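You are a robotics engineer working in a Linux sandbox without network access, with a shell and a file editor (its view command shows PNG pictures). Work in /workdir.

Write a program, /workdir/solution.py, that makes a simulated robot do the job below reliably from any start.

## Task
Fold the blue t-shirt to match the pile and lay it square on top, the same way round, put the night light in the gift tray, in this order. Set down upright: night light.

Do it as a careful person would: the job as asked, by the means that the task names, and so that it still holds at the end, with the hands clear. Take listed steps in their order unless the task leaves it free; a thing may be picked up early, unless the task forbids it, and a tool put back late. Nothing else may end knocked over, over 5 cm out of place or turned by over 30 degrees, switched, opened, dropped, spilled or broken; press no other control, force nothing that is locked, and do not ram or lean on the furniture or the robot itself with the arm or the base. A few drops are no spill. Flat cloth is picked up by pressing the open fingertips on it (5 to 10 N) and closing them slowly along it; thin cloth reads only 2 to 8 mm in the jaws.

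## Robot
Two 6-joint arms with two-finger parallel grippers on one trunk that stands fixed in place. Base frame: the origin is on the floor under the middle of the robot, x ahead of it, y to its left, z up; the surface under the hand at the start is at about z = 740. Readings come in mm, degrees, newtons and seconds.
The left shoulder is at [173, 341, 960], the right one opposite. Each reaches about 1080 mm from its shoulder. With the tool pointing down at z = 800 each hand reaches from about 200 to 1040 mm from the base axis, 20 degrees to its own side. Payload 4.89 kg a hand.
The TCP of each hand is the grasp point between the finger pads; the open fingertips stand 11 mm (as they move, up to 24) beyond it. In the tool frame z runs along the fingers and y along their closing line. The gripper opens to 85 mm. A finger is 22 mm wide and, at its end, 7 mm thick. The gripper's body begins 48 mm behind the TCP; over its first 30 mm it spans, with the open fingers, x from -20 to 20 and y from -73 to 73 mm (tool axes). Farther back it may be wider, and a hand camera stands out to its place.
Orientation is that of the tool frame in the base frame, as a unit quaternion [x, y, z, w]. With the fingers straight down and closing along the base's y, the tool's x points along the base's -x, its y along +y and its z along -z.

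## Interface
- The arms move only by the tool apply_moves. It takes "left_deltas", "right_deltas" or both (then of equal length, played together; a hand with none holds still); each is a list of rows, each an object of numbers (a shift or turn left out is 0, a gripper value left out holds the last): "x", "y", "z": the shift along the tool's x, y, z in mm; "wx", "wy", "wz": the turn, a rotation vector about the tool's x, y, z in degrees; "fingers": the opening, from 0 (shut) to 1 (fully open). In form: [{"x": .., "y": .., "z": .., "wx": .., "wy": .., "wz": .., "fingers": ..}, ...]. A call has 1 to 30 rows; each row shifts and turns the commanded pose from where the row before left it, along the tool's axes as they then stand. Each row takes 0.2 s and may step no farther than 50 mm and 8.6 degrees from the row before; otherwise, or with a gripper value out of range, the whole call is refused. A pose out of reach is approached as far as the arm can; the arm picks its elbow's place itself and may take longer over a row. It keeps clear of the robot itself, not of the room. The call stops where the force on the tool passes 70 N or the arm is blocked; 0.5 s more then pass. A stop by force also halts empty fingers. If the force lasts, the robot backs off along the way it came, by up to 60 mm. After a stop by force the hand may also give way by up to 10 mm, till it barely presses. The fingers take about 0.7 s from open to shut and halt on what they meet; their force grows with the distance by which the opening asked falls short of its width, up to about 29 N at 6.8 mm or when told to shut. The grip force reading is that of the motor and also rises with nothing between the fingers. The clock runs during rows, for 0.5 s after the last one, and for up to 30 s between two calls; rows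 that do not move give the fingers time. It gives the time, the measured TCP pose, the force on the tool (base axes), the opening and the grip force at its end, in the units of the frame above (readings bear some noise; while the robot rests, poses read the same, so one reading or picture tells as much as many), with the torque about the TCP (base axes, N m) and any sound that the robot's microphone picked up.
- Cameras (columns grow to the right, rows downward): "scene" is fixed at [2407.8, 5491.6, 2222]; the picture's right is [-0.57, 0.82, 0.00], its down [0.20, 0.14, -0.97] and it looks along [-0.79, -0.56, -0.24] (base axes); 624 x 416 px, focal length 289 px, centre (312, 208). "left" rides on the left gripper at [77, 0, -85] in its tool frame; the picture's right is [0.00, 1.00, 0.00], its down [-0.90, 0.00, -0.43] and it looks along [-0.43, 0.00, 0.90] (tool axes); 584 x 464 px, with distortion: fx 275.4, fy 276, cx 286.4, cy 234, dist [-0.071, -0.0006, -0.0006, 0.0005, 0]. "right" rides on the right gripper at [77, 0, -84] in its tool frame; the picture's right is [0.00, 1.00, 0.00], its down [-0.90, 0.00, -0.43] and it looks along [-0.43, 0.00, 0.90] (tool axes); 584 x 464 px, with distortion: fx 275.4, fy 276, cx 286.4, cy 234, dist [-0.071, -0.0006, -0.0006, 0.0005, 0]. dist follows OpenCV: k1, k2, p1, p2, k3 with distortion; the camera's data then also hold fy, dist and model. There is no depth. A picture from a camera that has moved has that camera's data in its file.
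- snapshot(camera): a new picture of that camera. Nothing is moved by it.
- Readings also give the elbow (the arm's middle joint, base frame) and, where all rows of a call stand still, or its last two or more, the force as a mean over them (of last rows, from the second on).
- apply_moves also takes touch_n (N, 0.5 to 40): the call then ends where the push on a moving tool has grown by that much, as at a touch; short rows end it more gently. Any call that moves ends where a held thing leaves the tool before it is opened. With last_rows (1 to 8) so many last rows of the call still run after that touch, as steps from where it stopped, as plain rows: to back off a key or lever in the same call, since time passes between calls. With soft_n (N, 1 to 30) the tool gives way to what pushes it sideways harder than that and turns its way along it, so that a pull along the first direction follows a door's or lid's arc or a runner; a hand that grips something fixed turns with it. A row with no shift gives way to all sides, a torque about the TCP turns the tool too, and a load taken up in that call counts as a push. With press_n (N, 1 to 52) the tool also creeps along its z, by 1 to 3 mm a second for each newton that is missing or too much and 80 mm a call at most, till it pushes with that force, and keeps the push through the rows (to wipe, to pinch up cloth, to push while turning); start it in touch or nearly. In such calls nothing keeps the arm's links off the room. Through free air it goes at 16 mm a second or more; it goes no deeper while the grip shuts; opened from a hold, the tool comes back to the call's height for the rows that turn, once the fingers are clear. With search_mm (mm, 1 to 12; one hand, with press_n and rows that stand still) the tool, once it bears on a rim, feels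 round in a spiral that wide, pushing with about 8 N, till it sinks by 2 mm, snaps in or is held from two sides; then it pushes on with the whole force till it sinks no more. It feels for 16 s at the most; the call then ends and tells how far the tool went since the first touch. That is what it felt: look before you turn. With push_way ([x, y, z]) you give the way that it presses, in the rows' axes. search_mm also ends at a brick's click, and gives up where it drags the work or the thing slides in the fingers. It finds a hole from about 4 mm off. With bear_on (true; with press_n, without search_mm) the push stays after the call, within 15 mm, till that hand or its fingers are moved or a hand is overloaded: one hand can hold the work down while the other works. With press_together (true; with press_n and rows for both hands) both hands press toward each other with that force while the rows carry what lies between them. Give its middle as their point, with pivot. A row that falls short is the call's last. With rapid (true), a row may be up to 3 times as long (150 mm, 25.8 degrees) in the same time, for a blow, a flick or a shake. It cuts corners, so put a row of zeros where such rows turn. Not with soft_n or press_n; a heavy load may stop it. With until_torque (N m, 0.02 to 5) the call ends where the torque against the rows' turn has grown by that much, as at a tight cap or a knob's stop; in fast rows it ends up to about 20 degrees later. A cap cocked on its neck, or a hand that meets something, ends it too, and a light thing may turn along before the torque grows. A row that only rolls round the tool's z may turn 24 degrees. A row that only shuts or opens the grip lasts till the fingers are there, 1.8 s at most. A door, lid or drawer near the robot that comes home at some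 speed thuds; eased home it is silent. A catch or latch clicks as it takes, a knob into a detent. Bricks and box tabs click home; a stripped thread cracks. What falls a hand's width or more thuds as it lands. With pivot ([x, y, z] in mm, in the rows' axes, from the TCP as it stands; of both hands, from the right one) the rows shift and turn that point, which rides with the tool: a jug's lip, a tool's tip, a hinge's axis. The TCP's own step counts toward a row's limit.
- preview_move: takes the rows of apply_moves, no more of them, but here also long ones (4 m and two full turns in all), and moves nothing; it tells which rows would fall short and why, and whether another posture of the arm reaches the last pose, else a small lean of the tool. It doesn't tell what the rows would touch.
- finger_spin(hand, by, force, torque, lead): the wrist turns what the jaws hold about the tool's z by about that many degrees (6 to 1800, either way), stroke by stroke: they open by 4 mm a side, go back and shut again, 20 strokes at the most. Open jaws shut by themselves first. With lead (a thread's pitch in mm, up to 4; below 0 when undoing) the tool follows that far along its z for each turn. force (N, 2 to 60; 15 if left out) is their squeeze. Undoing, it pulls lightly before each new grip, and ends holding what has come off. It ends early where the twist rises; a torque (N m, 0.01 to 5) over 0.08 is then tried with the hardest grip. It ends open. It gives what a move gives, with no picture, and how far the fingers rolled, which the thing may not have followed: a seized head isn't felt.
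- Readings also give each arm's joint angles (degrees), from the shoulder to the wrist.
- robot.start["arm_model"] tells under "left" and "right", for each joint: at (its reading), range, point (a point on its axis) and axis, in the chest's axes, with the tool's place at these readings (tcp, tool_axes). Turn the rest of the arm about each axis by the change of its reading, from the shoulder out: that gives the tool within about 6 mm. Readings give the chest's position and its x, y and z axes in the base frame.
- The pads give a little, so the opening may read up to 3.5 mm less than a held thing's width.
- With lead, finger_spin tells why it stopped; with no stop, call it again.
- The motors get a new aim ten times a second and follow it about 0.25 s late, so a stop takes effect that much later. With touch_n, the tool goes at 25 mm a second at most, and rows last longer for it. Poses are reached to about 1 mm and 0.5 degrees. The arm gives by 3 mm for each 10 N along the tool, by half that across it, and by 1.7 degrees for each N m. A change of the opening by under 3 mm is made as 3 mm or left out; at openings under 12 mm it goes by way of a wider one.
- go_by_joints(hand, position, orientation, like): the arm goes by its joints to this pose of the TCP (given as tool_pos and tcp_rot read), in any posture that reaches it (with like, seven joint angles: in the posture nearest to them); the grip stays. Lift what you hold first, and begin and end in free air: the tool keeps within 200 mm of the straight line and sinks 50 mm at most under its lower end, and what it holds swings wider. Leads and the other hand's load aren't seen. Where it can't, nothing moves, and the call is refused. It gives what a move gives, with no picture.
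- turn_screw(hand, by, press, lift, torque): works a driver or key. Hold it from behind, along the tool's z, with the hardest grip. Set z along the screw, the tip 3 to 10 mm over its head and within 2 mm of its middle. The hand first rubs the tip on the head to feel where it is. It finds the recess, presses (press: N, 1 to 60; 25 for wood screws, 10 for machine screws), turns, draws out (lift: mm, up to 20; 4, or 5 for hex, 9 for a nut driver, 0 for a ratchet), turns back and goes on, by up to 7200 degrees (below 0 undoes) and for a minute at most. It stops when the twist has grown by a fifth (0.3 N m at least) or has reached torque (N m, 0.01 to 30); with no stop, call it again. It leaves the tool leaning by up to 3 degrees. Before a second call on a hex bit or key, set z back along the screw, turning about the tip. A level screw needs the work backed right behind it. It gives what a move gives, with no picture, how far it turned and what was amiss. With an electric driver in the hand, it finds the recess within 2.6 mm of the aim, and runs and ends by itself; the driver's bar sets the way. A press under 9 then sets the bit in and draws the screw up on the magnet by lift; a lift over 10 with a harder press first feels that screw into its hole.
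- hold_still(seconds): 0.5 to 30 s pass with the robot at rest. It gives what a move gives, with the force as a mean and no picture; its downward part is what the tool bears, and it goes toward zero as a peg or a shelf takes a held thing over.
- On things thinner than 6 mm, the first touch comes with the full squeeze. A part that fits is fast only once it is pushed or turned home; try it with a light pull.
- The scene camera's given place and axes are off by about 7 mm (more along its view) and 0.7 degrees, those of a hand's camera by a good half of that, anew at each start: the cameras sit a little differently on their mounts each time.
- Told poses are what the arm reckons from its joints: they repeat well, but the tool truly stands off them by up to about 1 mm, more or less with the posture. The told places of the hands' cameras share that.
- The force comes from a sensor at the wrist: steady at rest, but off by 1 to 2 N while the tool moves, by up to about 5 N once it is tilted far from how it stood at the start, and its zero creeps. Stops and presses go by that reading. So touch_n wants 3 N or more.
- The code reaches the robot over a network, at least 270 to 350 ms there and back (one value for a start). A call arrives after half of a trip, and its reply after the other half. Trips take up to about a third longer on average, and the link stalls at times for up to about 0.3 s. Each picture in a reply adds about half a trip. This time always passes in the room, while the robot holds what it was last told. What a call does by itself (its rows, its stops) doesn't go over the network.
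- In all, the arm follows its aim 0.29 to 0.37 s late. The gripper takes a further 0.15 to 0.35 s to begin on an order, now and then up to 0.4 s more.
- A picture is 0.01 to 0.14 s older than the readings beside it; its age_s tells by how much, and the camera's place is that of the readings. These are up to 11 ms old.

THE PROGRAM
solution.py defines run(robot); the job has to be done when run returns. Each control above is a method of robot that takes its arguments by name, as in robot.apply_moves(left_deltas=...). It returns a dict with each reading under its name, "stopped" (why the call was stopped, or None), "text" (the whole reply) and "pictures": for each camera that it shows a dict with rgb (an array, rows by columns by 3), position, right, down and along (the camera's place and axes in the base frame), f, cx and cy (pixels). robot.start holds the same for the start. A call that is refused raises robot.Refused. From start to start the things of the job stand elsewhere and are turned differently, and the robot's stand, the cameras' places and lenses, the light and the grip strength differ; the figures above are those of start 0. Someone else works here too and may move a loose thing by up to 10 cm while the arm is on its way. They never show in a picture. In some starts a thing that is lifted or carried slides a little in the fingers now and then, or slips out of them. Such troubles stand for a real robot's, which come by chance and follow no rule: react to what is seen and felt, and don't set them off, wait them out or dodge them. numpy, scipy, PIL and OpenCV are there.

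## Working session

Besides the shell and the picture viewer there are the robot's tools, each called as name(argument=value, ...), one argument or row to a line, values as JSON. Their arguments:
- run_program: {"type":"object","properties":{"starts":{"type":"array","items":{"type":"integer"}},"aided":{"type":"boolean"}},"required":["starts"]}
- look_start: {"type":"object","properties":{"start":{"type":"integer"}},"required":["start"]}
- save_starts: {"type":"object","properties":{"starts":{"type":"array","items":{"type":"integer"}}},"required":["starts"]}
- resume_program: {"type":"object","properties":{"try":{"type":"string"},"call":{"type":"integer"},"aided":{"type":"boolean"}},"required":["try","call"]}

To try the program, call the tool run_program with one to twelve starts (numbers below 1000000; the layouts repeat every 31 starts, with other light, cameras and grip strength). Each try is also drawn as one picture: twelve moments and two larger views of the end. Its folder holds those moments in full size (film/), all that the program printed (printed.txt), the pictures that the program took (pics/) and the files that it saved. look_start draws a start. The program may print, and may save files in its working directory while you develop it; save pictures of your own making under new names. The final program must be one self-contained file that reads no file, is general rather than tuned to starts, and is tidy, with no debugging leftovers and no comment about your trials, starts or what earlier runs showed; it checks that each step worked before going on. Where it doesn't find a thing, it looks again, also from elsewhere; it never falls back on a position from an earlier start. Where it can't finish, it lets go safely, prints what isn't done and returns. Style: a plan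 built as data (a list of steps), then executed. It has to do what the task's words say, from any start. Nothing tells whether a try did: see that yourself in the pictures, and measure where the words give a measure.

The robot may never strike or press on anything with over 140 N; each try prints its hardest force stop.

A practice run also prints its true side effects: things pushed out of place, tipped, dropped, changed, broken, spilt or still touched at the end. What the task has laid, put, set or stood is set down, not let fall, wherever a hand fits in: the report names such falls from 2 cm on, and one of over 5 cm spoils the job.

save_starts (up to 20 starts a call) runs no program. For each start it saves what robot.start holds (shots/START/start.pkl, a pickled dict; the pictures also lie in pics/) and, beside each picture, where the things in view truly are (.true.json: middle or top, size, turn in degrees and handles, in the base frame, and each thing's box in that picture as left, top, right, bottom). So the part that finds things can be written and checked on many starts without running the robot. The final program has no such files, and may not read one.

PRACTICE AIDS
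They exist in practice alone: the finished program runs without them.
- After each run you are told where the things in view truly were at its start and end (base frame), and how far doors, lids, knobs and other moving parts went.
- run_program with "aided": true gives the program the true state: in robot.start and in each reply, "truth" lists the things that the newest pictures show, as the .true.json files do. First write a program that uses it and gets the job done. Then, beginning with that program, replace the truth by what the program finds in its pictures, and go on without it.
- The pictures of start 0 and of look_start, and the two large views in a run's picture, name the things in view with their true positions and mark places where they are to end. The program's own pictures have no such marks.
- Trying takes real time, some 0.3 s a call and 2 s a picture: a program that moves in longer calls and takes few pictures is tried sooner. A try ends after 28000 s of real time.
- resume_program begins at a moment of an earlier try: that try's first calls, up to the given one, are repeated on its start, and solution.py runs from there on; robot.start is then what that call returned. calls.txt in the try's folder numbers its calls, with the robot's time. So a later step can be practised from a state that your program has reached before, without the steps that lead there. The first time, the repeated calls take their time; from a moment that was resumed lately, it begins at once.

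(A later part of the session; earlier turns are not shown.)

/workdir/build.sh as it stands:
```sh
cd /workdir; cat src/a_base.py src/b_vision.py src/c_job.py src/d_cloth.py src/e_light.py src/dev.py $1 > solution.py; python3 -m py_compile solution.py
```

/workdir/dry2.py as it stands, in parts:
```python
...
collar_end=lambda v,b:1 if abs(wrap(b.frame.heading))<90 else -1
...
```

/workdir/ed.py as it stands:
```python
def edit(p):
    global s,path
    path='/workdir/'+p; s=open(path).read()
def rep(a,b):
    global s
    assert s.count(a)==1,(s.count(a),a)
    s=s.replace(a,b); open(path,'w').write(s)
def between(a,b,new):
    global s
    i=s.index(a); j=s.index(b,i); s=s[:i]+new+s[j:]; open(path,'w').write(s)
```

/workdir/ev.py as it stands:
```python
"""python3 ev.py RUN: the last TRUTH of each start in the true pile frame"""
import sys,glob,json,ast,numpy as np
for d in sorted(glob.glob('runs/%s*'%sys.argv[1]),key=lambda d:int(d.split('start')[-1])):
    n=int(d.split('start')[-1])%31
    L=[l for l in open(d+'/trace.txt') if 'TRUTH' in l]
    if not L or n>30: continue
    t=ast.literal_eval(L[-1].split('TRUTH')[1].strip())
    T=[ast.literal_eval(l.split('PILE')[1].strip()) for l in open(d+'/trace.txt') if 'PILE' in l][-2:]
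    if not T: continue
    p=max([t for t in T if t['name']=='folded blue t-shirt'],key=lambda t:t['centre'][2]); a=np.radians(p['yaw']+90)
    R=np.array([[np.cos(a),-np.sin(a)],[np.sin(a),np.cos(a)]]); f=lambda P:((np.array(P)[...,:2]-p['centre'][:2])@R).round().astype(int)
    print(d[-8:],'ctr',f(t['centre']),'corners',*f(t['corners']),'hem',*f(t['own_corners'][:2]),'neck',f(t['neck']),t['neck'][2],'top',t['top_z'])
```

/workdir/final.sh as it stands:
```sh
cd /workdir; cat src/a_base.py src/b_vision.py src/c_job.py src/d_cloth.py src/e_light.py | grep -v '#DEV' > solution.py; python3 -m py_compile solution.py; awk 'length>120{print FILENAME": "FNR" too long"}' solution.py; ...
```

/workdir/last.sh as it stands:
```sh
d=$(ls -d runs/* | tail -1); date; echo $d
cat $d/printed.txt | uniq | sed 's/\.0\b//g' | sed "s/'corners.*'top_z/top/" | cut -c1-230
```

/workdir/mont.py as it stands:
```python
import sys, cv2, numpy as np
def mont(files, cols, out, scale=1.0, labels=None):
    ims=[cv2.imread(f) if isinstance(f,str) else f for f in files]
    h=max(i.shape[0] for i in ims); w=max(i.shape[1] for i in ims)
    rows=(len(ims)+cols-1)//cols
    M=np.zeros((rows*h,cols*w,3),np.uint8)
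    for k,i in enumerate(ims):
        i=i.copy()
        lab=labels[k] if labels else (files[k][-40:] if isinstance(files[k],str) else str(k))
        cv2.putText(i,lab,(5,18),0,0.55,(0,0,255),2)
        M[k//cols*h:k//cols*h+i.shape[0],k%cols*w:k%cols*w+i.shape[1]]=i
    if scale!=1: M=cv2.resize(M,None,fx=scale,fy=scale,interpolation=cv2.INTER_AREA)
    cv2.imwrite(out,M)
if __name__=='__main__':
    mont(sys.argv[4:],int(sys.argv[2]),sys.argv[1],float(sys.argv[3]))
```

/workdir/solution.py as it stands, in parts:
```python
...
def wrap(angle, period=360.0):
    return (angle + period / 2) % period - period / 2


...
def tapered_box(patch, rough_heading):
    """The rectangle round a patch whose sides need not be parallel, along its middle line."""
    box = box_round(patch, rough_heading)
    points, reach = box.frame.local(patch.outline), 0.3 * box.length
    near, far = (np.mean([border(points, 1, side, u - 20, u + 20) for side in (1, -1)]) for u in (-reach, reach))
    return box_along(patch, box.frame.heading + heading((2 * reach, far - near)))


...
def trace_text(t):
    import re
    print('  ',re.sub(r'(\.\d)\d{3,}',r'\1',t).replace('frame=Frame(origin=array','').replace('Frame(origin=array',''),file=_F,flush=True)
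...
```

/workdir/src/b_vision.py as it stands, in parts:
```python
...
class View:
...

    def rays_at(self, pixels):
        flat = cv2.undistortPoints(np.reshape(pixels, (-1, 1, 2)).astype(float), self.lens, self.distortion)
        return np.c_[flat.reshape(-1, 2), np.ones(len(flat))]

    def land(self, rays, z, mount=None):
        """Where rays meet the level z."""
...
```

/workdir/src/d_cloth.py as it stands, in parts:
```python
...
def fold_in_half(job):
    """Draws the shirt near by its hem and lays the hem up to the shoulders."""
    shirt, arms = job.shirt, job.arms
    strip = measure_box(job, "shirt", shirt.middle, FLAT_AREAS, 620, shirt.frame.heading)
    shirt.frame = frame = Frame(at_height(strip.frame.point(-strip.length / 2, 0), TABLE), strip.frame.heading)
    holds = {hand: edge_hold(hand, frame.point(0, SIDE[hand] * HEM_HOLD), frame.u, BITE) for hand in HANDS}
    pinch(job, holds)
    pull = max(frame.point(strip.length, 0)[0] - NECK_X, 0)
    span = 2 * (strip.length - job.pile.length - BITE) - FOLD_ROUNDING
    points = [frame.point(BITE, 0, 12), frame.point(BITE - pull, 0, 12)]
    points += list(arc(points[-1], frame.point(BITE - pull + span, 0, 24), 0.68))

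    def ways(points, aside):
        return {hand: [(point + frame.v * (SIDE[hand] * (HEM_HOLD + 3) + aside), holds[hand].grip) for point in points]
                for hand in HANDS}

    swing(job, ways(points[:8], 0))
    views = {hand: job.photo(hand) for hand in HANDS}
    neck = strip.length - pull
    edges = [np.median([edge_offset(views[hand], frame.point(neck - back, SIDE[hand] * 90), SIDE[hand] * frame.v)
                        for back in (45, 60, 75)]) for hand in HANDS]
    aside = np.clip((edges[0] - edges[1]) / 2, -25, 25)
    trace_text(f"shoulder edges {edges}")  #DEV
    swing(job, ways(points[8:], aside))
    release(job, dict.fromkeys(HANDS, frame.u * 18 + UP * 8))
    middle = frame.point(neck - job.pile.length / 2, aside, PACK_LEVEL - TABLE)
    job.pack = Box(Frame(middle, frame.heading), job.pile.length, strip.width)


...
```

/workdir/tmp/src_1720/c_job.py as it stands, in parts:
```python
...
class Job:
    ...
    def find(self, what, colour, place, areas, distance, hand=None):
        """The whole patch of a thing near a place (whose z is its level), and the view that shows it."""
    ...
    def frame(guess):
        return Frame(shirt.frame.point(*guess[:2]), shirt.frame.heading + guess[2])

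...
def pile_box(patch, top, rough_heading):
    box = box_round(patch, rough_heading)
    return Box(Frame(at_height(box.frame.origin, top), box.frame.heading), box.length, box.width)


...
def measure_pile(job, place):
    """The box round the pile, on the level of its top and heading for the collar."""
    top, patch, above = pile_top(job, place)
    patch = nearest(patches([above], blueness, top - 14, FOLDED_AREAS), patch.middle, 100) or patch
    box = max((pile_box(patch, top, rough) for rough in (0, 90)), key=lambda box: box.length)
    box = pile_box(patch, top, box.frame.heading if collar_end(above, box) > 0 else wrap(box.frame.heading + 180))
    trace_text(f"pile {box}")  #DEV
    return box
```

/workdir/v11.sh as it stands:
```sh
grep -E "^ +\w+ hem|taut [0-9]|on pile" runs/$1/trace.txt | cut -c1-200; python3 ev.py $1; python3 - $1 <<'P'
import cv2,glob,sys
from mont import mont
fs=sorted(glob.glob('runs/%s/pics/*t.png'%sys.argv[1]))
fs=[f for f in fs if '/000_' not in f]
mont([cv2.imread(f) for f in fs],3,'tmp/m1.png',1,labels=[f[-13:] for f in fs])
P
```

```bash
cd /workdir && bash v11.sh 057_start49; awk '/TRUTH/{p=1} p' runs/057_start49/trace.txt | grep -vE "PILE|look<" | sed -E "s/'corners.*'top_z/top/; s/'own_corners.*'neck/neck/" | cut -c1-130; cat runs/057_start49/printed.txt | tail
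```

```text
   taut 156 164
   taut 163 165
   on pile [14.5  4. ] excess 12 14 turn 0.4
_start49 ctr [9 1] corners [113 -99] [112 112] [-79  97] [ -78 -100] hem [111  56] [109 -35] neck [127  -4] 769 top 832
   TRUTH {'centre': [584, -431, 794], top': 822, neck': [675, -435, 787]}
   neck shade 75
 326.8 r 471 comb_collar<<module>   | R [ 642. -434.  799.] F[-0.  0. -1.] w0.0 g31  
 329.6 r 484 comb_collar<<module>   | R [ 644. -434.  790.] F[ 0. -0.  2.] w0.0 g32 {'touch_n': 3} stopped in row 10 (right hand):
 330.8 r 491 shift<comb_collar      | R [ 644. -434.  791.] F[ 0. -0. -0.] w0.0 g32  
 334.4 r 511 shift<comb_collar      | R [ 708. -437.  790.] F[-0.  0. -0.] w0.0 g31 {'touch_n': 3} 
 335.8 r 513 rise<comb_collar       | R [ 708. -437.  837.] F[-0.  0. -1.] w0.0 g32  
 337.4 r 516 comb_collar<<module>   | R [ 642. -455.  800.] F[ 0.  1. -0.] w0.0 g31  
 340.2 r 533 comb_collar<<module>   | R [ 642. -455.  791.] F[-0.  0.  1.] w0.0 g31 {'touch_n': 3} stopped in row 10 (right hand):
 341.4 r 540 shift<comb_collar      | R [ 642. -455.  792.] F[-0. -0.  0.] w0.0 g32  
 345.1 r 566 shift<comb_collar      | R [ 706. -457.  791.] F[-0. -0. -0.] w0.0 g31 {'touch_n': 3} 
 346.5 r 577 rise<comb_collar       | R [ 707. -458.  836.] F[ 1. -0. -0.] w0.0 g31  
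 348.1 r 579 comb_collar<<module>   | R [ 644. -413.  799.] F[ 0.  0. -1.] w0.0 g31  
 351.1 r 595 comb_collar<<module>   | R [ 644. -415.  789.] F[0. 0. 2.] w0.0 g31 {'touch_n': 3} stopped in row 10 (right hand): th
 352.3 r 603 shift<comb_collar      | R [ 644. -415.  790.] F[-0.  0.  0.] w0.0 g32  
 355.9 r 629 shift<comb_collar      | R [ 709. -418.  790.] F[-0. -0.  0.] w0.0 g32 {'touch_n': 3} 
 357.3 r 640 rise<comb_collar       | R [ 709. -418.  836.] F[ 0.  0. -1.] w0.0 g31  
 358.5 r 648 rise<look              | R [ 708. -418.  870.] F[ 0.  1. -1.] w0.0 g31  
   TRUTH {'centre': [604, -432, 796], top': 832, neck': [722, -444, 769]}
   neck shade 85
   on pile [14.5  4. ] excess 12 14 turn 0.4
   TRUTH {'centre': [604, -432, 796], top': 832, neck': [722, -444, 769]}
   ring 0.1 0.1
 369.3 r 665 side_views<<module>    | R [ 592. -287.  840.] F[-0.  1. -1.] w85.0 g0  
 371.6 r 668 rise<side_views        | R [ 592. -287.  951.] F[ 0.  1. -1.] w85.0 g0  
```

View /workdir/tmp/m1.png

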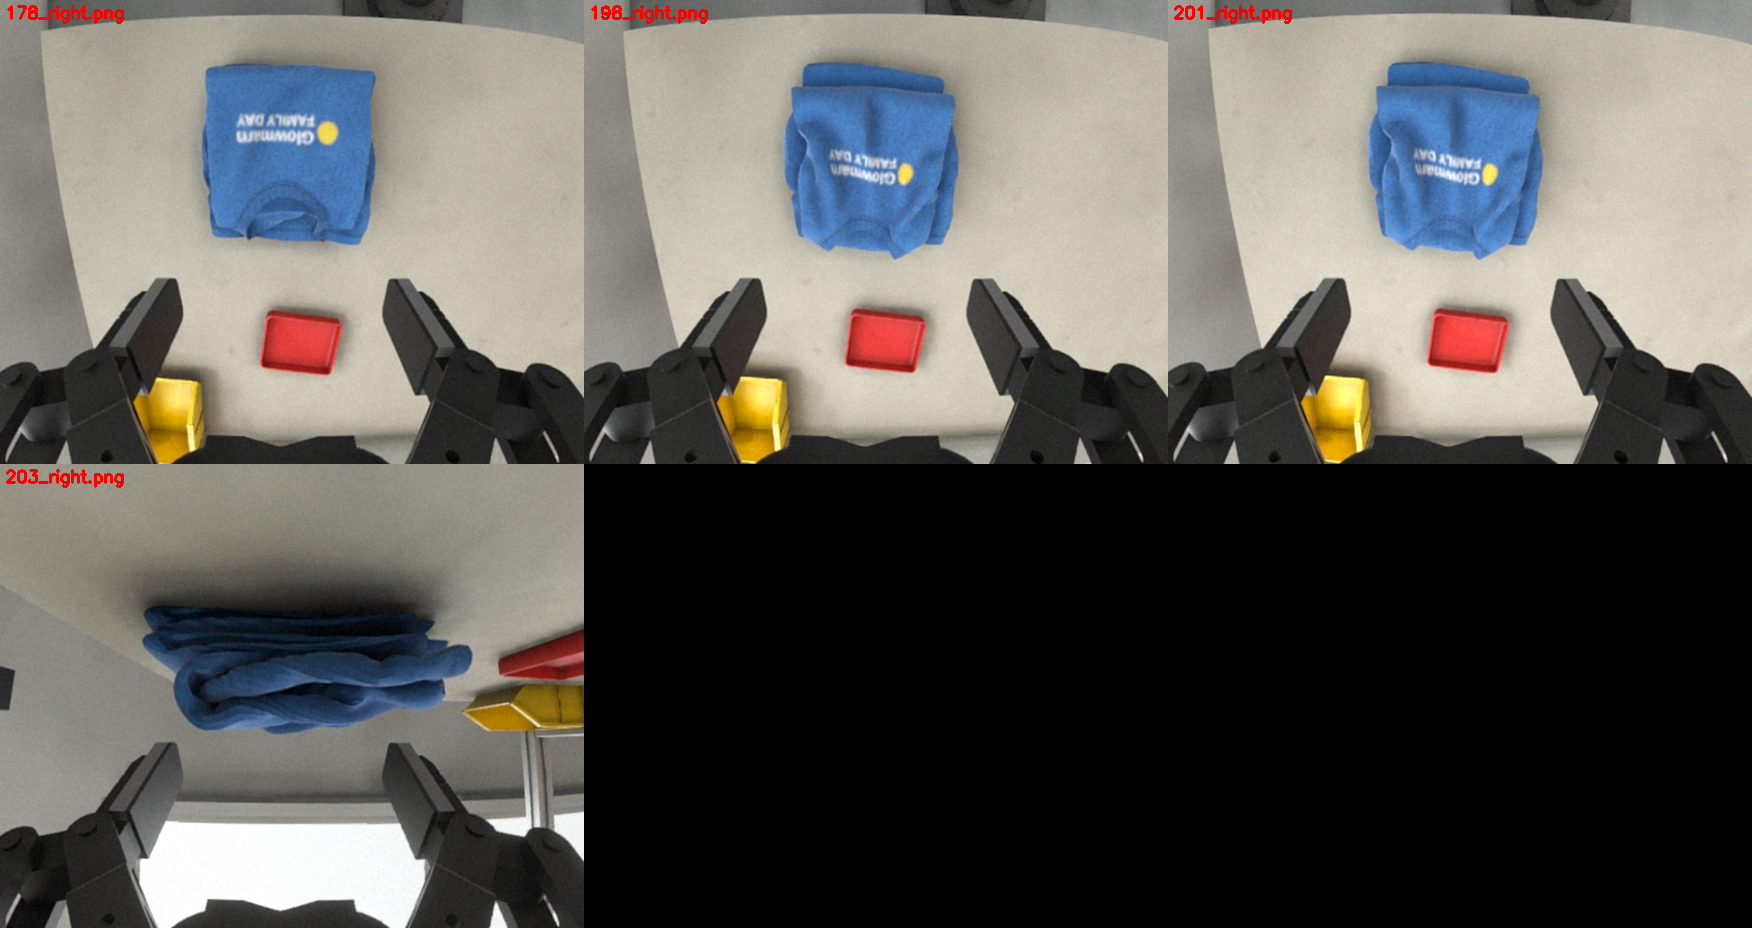

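```bash
cd /workdir && cp tmp/src_1720/*.py src/ && bash build.sh && timeout 500 python3 dry2.py 0 3 7 2>&1 | tail -8; bash final.sh; python3 - <<'E'
import ast,re
s=open('solution.py').read(); t=ast.parse(s)
names=[]
for n in ast.walk(t):
    if isinstance(n,(ast.FunctionDef,ast.ClassDef)): names.append(n.name)
for n in t.body:
    if isinstance(n,ast.Assign):
        for x in ast.walk(n.targets[0]):
            if isinstance(x,ast.Name): names.append(x.id)
print([n for n in names if len(re.findall(r'\b'+n+r'\b',s))<2])
print([l for l in s.splitlines() if re.search(r'trace|DEV|truth|open\(',l)])
E
```

```text
0 Done.
     gap 58 t 358 calls 155 cpu 12 ['sweep_up', 'pinch'] {'left': array([-161.,  106.]), 'right': array([-116.,  133.])}
3 Done.
     gap 63 t 357 calls 155 cpu 12 ['sweep_up', 'pinch'] {'left': array([-158.,  107.]), 'right': array([-119.,  130.])}
7 Done.
     gap 64 t 372 calls 164 cpu 13 ['sweep_up', 'pinch'] {'left': array([-157.,  107.]), 'right': array([-116.,  132.])}
1351 solution.py
['run', 'rays_at']
[]
```

```bash
cd /workdir && python3 - <<'E'
exec(open('ed.py').read())
edit('src/b_vision.py')
rep('''    def rays_at(self, pixels):
        flat = cv2.undistortPoints(np.reshape(pixels, (-1, 1, 2)).astype(float), self.lens, self.distortion)
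        return np.c_[flat.reshape(-1, 2), np.ones(len(flat))]

''','')
E
bash final.sh; python3 - <<'E'
import ast,re
s=open('solution.py').read(); t=ast.parse(s)
imps=[a.asname or a.name for n in ast.walk(t) if isinstance(n,(ast.Import,ast.ImportFrom)) for a in n.names]
print([n for n in imps if len(re.findall(r'\b'+n+r'\b',s))<2])
# unused locals / args
for f in ast.walk(t):
    if isinstance(f,ast.FunctionDef):
        st={n.id for n in ast.walk(f) if isinstance(n,ast.Name) and isinstance(n.ctx,ast.Store)}|{a.arg for a in f.args.args}
        ld={n.id for n in ast.walk(f) if isinstance(n,ast.Name) and isinstance(n.ctx,ast.Load)}
        u=st-ld-{'_'}
        if u: print(f.name,u)
E
grep -n -A5 "^def measure_box\|^def measure_pack\|^def measure_open_shirt\|^def dome_height\|^def check_side" solution.py | head -60
```

```text
1347 solution.py
[]
measure_box {'view'}
fold_in_half {'arms'}
623:def measure_open_shirt(job, place):
624-    patch, _ = job.find("shirt", blueness, place, FLAT_AREAS, 620)
625-    frame = Frame(at_height(patch.middle, TABLE), mirror_line(patch))
626-    points = frame.local(patch.outline)
627-    if points[np.argmax(points[:, 1]), 0] < 0:
628-        frame, points = Frame(frame.origin, frame.heading + 180), -points
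--
658:def measure_box(job, what, place, areas, distance, rough_heading):
659-    patch, view = job.find(what, blueness, place, areas, distance)
660-    box = tapered_box(patch, rough_heading)
661-    return box
662-
663-
--
816:def check_side(job, side):
817-    shirt = job.shirt
818-    points = shirt.frame.local(shirt_outline(job))
819-    if side * border(points, 1, side, 30, 250) > shirt.half_width - 20:
820-        raise Trouble("the side lies open still")
821-    if np.max(side * points[:, 1]) > job.pile.width / 2 + NEAT:
--
853:def measure_pack(job):
854-    """The box round the halved shirt, heading for its collar."""
855-    job.pack = measure_box(job, "folded shirt", job.pack.frame.origin, FOLDED_AREAS, 380, job.pack.frame.heading)
856-    return job.pack
857-
858-
--
1238:def dome_height(job):
1239-    """How high over the table two views put the middle of the dome."""
1240-    views = [job.look(nearer_hand(job.light), job.light, 260, slant=slant) for slant in (0, 46)]
1241-    sights = [(view, view.rays_to(dome_in(job, view)[None])) for view in views]
1242-    return min(range(60), key=lambda up: apart(*(view.land(ray, TABLE + up)[0] for view, ray in sights)))
1243-
```

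```bash
cd /workdir && python3 - <<'E'
exec(open('ed.py').read())
edit('src/c_job.py')
rep('''    patch, view = job.find(what, blueness, place, areas, distance)
    box = tapered_box(patch, rough_heading)
    trace_text(f"{what} {box.frame} {box.length:.0f} x {box.width:.0f} fill {patch.area / box.length / box.width:.2f}")  #DEV
    return box
''','''    patch, _ = job.find(what, blueness, place, areas, distance)
    box = tapered_box(patch, rough_heading)  #DEV
    trace_text(f"{what} {box.frame} {box.length:.0f} x {box.width:.0f} fill {patch.area / box.length / box.width:.2f}")  #DEV
    return tapered_box(patch, rough_heading)
''')
rep('''    box = pile_box(patch, top, box.frame.heading if collar_end(above, box) > 0 else wrap(box.frame.heading + 180))
    trace_text(f"pile {box}")  #DEV
    return box''','''    trace_text(f"pile {box}")  #DEV
    return pile_box(patch, top, box.frame.heading if collar_end(above, box) > 0 else wrap(box.frame.heading + 180))''')
edit('src/d_cloth.py')
rep('''    shirt, arms = job.shirt, job.arms
    strip =''','''    shirt = job.shirt
    strip =''')
E
bash build.sh && timeout 500 python3 dry2.py 1 5 2>&1 | tail -4; bash final.sh; cp solution.py tmp/final_1735.py; grep -n "^$" solution.py | awk -F: 'p&&$1==p+1{c++;if(c>=2)print "3 blanks at",$1}!(p&&$1==p+1){c=0}{p=$1}'
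```

```text
1 Done.
     gap 55 t 359 calls 153 cpu 14 ['sweep_up', 'pinch'] {'left': array([-148.,   86.]), 'right': array([-126.,  120.])}
5 Done.
     gap 50 t 357 calls 153 cpu 12 ['sweep_up', 'pinch'] {'left': array([-144.,   86.]), 'right': array([-131.,  126.])}
1345 solution.py
```

run_program(
  starts=[21,22,23,24,25,26,27,28,29,30],
)

```text
start 21: the program ran to its end; ended at 434 s after 213 calls; force stops 0; side effects: none; picture: runs/058_start21/film.png
truly, at the start (base frame, mm): blue t-shirt middle [719.0, -17.0, 742.0], its own corners (two of the hem, then the upper outer ends) [[468.0, -212.0, 742.0], [451.0, 153.0, 742.0], [832.0, 264.0, 743.0], [859.0, -285.0, 743.0]], the middle of its top edge [943.0, -6.0, 742.0], 100% lying open; night light middle [651.0, 361.0, 768.0], turned -162.0 degrees; works tray top [888.0, -401.0, 744.0], turned -96.0 degrees; folded blue t-shirt middle [582.0, -400.0, 771.0], turned -100.0 degrees; folded blue t-shirt middle [579.0, -414.0, 750.0], turned -102.0 degrees
truly, at the end (base frame, mm): blue t-shirt middle [575.0, -404.0, 794.0], its own corners (two of the hem, then the upper outer ends) [[701.0, -380.0, 795.0], [684.0, -467.0, 791.0], [543.0, -380.0, 786.0], [556.0, -444.0, 790.0]], the middle of its top edge [682.0, -420.0, 791.0], 27% lying open; night light middle [889.0, -401.0, 772.0], turned 168.0 degrees; works tray top [888.0, -401.0, 744.0], turned -96.0 degrees; folded blue t-shirt middle [582.0, -400.0, 771.0], turned -100.0 degrees; folded blue t-shirt middle [579.0, -414.0, 750.0], turned -102.0 degrees
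bring the night light within reach: the left hand lost its hold
Done.

start 22: the program ran to its end; ended at 458 s after 218 calls; force stops 0; side effects: none; picture: runs/058_start22/film.png
truly, at the start (base frame, mm): blue t-shirt middle [734.0, -56.0, 742.0], its own corners (two of the hem, then the upper outer ends) [[475.0, -240.0, 742.0], [473.0, 125.0, 742.0], [860.0, 219.0, 743.0], [862.0, -330.0, 743.0]], the middle of its top edge [958.0, -55.0, 742.0], 100% lying open; night light middle [739.0, 240.0, 768.0], turned -108.0 degrees; works tray top [929.0, -483.0, 744.0], turned -97.0 degrees; folded blue t-shirt middle [636.0, -485.0, 771.0], turned -78.0 degrees; folded blue t-shirt middle [638.0, -486.0, 750.0], turned -81.0 degrees
truly, at the end (base frame, mm): blue t-shirt middle [628.0, -493.0, 793.0], its own corners (two of the hem, then the upper outer ends) [[742.0, -442.0, 792.0], [745.0, -517.0, 792.0], [610.0, -480.0, 789.0], [624.0, -532.0, 791.0]], the middle of its top edge [733.0, -473.0, 787.0], 27% lying open; night light middle [931.0, -482.0, 772.0], turned -107.0 degrees; works tray top [929.0, -483.0, 744.0], turned -97.0 degrees; folded blue t-shirt middle [636.0, -485.0, 771.0], turned -78.0 degrees; folded blue t-shirt middle [638.0, -486.0, 750.0], turned -81.0 degrees
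Done.

start 23: the program ran to its end; ended at 522 s after 255 calls; force stops 0; side effects: none; picture: runs/058_start23/film.png
truly, at the start (base frame, mm): blue t-shirt middle [727.0, -50.0, 742.0], its own corners (two of the hem, then the upper outer ends) [[474.0, -242.0, 742.0], [461.0, 122.0, 742.0], [843.0, 229.0, 743.0], [864.0, -319.0, 743.0]], the middle of its top edge [951.0, -41.0, 742.0], 100% lying open; night light middle [770.0, 308.0, 768.0], turned 178.0 degrees; works tray top [947.0, -510.0, 744.0], turned -73.0 degrees; folded blue t-shirt middle [649.0, -440.0, 771.0], turned -88.0 degrees; folded blue t-shirt middle [647.0, -447.0, 750.0], turned -91.0 degrees
truly, at the end (base frame, mm): blue t-shirt middle [643.0, -436.0, 792.0], its own corners (two of the hem, then the upper outer ends) [[774.0, -394.0, 795.0], [766.0, -481.0, 798.0], [634.0, -395.0, 789.0], [626.0, -480.0, 791.0]], the middle of its top edge [752.0, -429.0, 788.0], 28% lying open; night light middle [949.0, -511.0, 772.0], turned 178.0 degrees; works tray top [947.0, -510.0, 744.0], turned -73.0 degrees; folded blue t-shirt middle [649.0, -440.0, 771.0], turned -88.0 degrees; folded blue t-shirt middle [647.0, -447.0, 750.0], turned -91.0 degrees
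fold the right side in: the arms would meet
fold the right side in: the arms would meet
fold the right side in: the arms would meet
Done.

start 24: the program ran to its end; ended at 416 s after 202 calls; force stops 0; side effects: none; picture: runs/058_start24/film.png
truly, at the start (base frame, mm): blue t-shirt middle [820.0, 77.0, 742.0], its own corners (two of the hem, then the upper outer ends) [[569.0, -117.0, 742.0], [552.0, 247.0, 742.0], [934.0, 357.0, 743.0], [960.0, -191.0, 743.0]], the middle of its top edge [1044.0, 88.0, 742.0], 100% lying open; night light middle [774.0, 494.0, 768.0], turned -132.0 degrees; works tray top [950.0, -332.0, 744.0], turned -77.0 degrees; folded blue t-shirt middle [689.0, -393.0, 771.0], turned -91.0 degrees; folded blue t-shirt middle [686.0, -403.0, 750.0], turned -94.0 degrees
truly, at the end (base frame, mm): blue t-shirt middle [679.0, -392.0, 792.0], its own corners (two of the hem, then the upper outer ends) [[813.0, -340.0, 792.0], [797.0, -425.0, 792.0], [658.0, -384.0, 786.0], [674.0, -439.0, 794.0]], the middle of its top edge [791.0, -396.0, 788.0], 28% lying open; night light middle [953.0, -335.0, 772.0], turned -131.0 degrees; works tray top [950.0, -332.0, 744.0], turned -77.0 degrees; folded blue t-shirt middle [689.0, -393.0, 771.0], turned -91.0 degrees; folded blue t-shirt middle [686.0, -403.0, 750.0], turned -94.0 degrees
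Done.

start 25: the program ran to its end; ended at 433 s after 210 calls; force stops 0; side effects: none; picture: runs/058_start25/film.png
truly, at the start (base frame, mm): blue t-shirt middle [736.0, 109.0, 742.0], its own corners (two of the hem, then the upper outer ends) [[500.0, -103.0, 742.0], [457.0, 259.0, 742.0], [830.0, 396.0, 743.0], [894.0, -149.0, 743.0]], the middle of its top edge [958.0, 135.0, 742.0], 100% lying open; night light middle [886.0, 395.0, 768.0], turned -7.0 degrees; works tray top [880.0, -346.0, 744.0], turned -58.0 degrees; folded blue t-shirt middle [586.0, -284.0, 771.0], turned -83.0 degrees; folded blue t-shirt middle [589.0, -288.0, 750.0], turned -86.0 degrees
truly, at the end (base frame, mm): blue t-shirt middle [577.0, -282.0, 793.0], its own corners (two of the hem, then the upper outer ends) [[699.0, -239.0, 795.0], [703.0, -315.0, 797.0], [555.0, -252.0, 786.0], [568.0, -320.0, 790.0]], the middle of its top edge [680.0, -273.0, 788.0], 27% lying open; night light middle [881.0, -343.0, 772.0], turned -9.0 degrees; works tray top [880.0, -346.0, 744.0], turned -58.0 degrees; folded blue t-shirt middle [586.0, -284.0, 771.0], turned -83.0 degrees; folded blue t-shirt middle [589.0, -288.0, 750.0], turned -86.0 degrees
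Done.

start 26: the program ran to its end; ended at 455 s after 219 calls; force stops 0; side effects: none; picture: runs/058_start26/film.png
truly, at the start (base frame, mm): blue t-shirt middle [703.0, -55.0, 742.0], its own corners (two of the hem, then the upper outer ends) [[448.0, -244.0, 742.0], [439.0, 121.0, 743.0], [823.0, 223.0, 743.0], [837.0, -326.0, 743.0]], the middle of its top edge [927.0, -49.0, 742.0], 100% lying open; night light middle [742.0, 240.0, 768.0], turned -129.0 degrees; works tray top [898.0, -517.0, 744.0], turned -84.0 degrees; folded blue t-shirt middle [581.0, -475.0, 771.0], turned -89.0 degrees; folded blue t-shirt middle [578.0, -483.0, 750.0], turned -92.0 degrees; gift tray middle [898.0, -517.0, 751.0], turned -84.0 degrees
truly, at the end (base frame, mm): blue t-shirt middle [571.0, -473.0, 793.0], its own corners (two of the hem, then the upper outer ends) [[702.0, -428.0, 791.0], [692.0, -529.0, 800.0], [555.0, -456.0, 786.0], [561.0, -516.0, 790.0]], the middle of its top edge [673.0, -473.0, 796.0], 28% lying open; night light middle [899.0, -518.0, 772.0], turned -130.0 degrees; works tray top [898.0, -517.0, 744.0], turned -84.0 degrees; folded blue t-shirt middle [581.0, -475.0, 771.0], turned -89.0 degrees; folded blue t-shirt middle [578.0, -483.0, 750.0], turned -92.0 degrees
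Done.

start 27: the program ran to its end; ended at 434 s after 212 calls; force stops 0; side effects: none; picture: runs/058_start27/film.png
truly, at the start (base frame, mm): blue t-shirt middle [737.0, -100.0, 742.0], its own corners (two of the hem, then the upper outer ends) [[482.0, -288.0, 742.0], [473.0, 77.0, 742.0], [858.0, 177.0, 743.0], [870.0, -371.0, 743.0]], the middle of its top edge [961.0, -95.0, 742.0], 100% lying open; night light middle [793.0, 371.0, 768.0], turned 57.0 degrees; works tray top [887.0, -530.0, 744.0], turned -109.0 degrees; folded blue t-shirt middle [647.0, -575.0, 771.0], turned -92.0 degrees; folded blue t-shirt middle [644.0, -585.0, 750.0], turned -94.0 degrees
truly, at the end (base frame, mm): blue t-shirt middle [618.0, -582.0, 795.0], its own corners (two of the hem, then the upper outer ends) [[726.0, -506.0, 793.0], [732.0, -600.0, 793.0], [606.0, -555.0, 787.0], [599.0, -615.0, 790.0]], the middle of its top edge [722.0, -569.0, 789.0], 25% lying open; night light middle [888.0, -530.0, 772.0], turned 50.0 degrees; works tray top [887.0, -530.0, 744.0], turned -109.0 degrees; folded blue t-shirt middle [647.0, -575.0, 771.0], turned -92.0 degrees; folded blue t-shirt middle [644.0, -585.0, 750.0], turned -94.0 degrees
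Done.

start 28: the program ran to its end; ended at 415 s after 204 calls; force stops 0; side effects: none; picture: runs/058_start28/film.png
truly, at the start (base frame, mm): blue t-shirt middle [709.0, -29.0, 742.0], its own corners (two of the hem, then the upper outer ends) [[458.0, -223.0, 742.0], [441.0, 142.0, 742.0], [823.0, 251.0, 743.0], [848.0, -297.0, 743.0]], the middle of its top edge [933.0, -19.0, 742.0], 100% lying open; night light middle [752.0, 362.0, 768.0], turned 46.0 degrees; works tray top [912.0, -448.0, 744.0], turned -83.0 degrees; folded blue t-shirt middle [587.0, -436.0, 771.0], turned -91.0 degrees; folded blue t-shirt middle [584.0, -445.0, 750.0], turned -93.0 degrees
truly, at the end (base frame, mm): blue t-shirt middle [577.0, -444.0, 792.0], its own corners (two of the hem, then the upper outer ends) [[704.0, -404.0, 792.0], [693.0, -477.0, 791.0], [551.0, -416.0, 787.0], [557.0, -472.0, 791.0]], the middle of its top edge [689.0, -445.0, 787.0], 28% lying open; night light middle [913.0, -449.0, 772.0], turned 47.0 degrees; works tray top [912.0, -448.0, 744.0], turned -83.0 degrees; folded blue t-shirt middle [587.0, -436.0, 771.0], turned -91.0 degrees; folded blue t-shirt middle [584.0, -445.0, 750.0], turned -93.0 degrees
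Done.

start 29: the program ran to its end; ended at 413 s after 201 calls; force stops 0; side effects: none; picture: runs/058_start29/film.png
truly, at the start (base frame, mm): blue t-shirt middle [755.0, -25.0, 742.0], its own corners (two of the hem, then the upper outer ends) [[501.0, -215.0, 742.0], [490.0, 150.0, 742.0], [874.0, 253.0, 743.0], [890.0, -295.0, 743.0]], the middle of its top edge [979.0, -18.0, 742.0], 100% lying open; night light middle [678.0, 345.0, 768.0], turned 129.0 degrees; works tray top [925.0, -407.0, 744.0], turned -54.0 degrees; folded blue t-shirt middle [562.0, -490.0, 771.0], turned -87.0 degrees; folded blue t-shirt middle [561.0, -496.0, 750.0], turned -90.0 degrees; gift tray middle [925.0, -407.0, 751.0], turned -54.0 degrees
truly, at the end (base frame, mm): blue t-shirt middle [554.0, -493.0, 792.0], its own corners (two of the hem, then the upper outer ends) [[677.0, -452.0, 792.0], [681.0, -530.0, 792.0], [538.0, -458.0, 786.0], [551.0, -540.0, 793.0]], the middle of its top edge [666.0, -487.0, 788.0], 27% lying open; night light middle [924.0, -408.0, 772.0], turned 129.0 degrees; works tray top [925.0, -407.0, 744.0], turned -54.0 degrees; folded blue t-shirt middle [562.0, -490.0, 771.0], turned -87.0 degrees; folded blue t-shirt middle [561.0, -496.0, 750.0], turned -90.0 degrees
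Done.

start 30: the program ran to its end; ended at 446 s after 215 calls; force stops 0; side effects: none; picture: runs/058_start30/film.png
truly, at the start (base frame, mm): blue t-shirt middle [792.0, 31.0, 742.0], its own corners (two of the hem, then the upper outer ends) [[553.0, -178.0, 742.0], [515.0, 185.0, 742.0], [890.0, 317.0, 743.0], [947.0, -229.0, 743.0]], the middle of its top edge [1015.0, 54.0, 742.0], 100% lying open; night light middle [962.0, 387.0, 768.0], turned -74.0 degrees; works tray top [929.0, -402.0, 744.0], turned -88.0 degrees; folded blue t-shirt middle [640.0, -393.0, 771.0], turned -79.0 degrees; folded blue t-shirt middle [642.0, -395.0, 750.0], turned -81.0 degrees; gift tray middle [929.0, -402.0, 751.0], turned -88.0 degrees
truly, at the end (base frame, mm): blue t-shirt middle [627.0, -390.0, 793.0], its own corners (two of the hem, then the upper outer ends) [[738.0, -322.0, 794.0], [757.0, -403.0, 793.0], [606.0, -380.0, 786.0], [606.0, -418.0, 790.0]], the middle of its top edge [730.0, -364.0, 787.0], 29% lying open; night light middle [930.0, -402.0, 772.0], turned -75.0 degrees; works tray top [929.0, -402.0, 744.0], turned -88.0 degrees; folded blue t-shirt middle [640.0, -393.0, 771.0], turned -79.0 degrees; folded blue t-shirt middle [642.0, -395.0, 750.0], turned -81.0 degrees
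Done.
```

```bash
cd /workdir && python3 fin2.py 058
```

```text
(no output)
```

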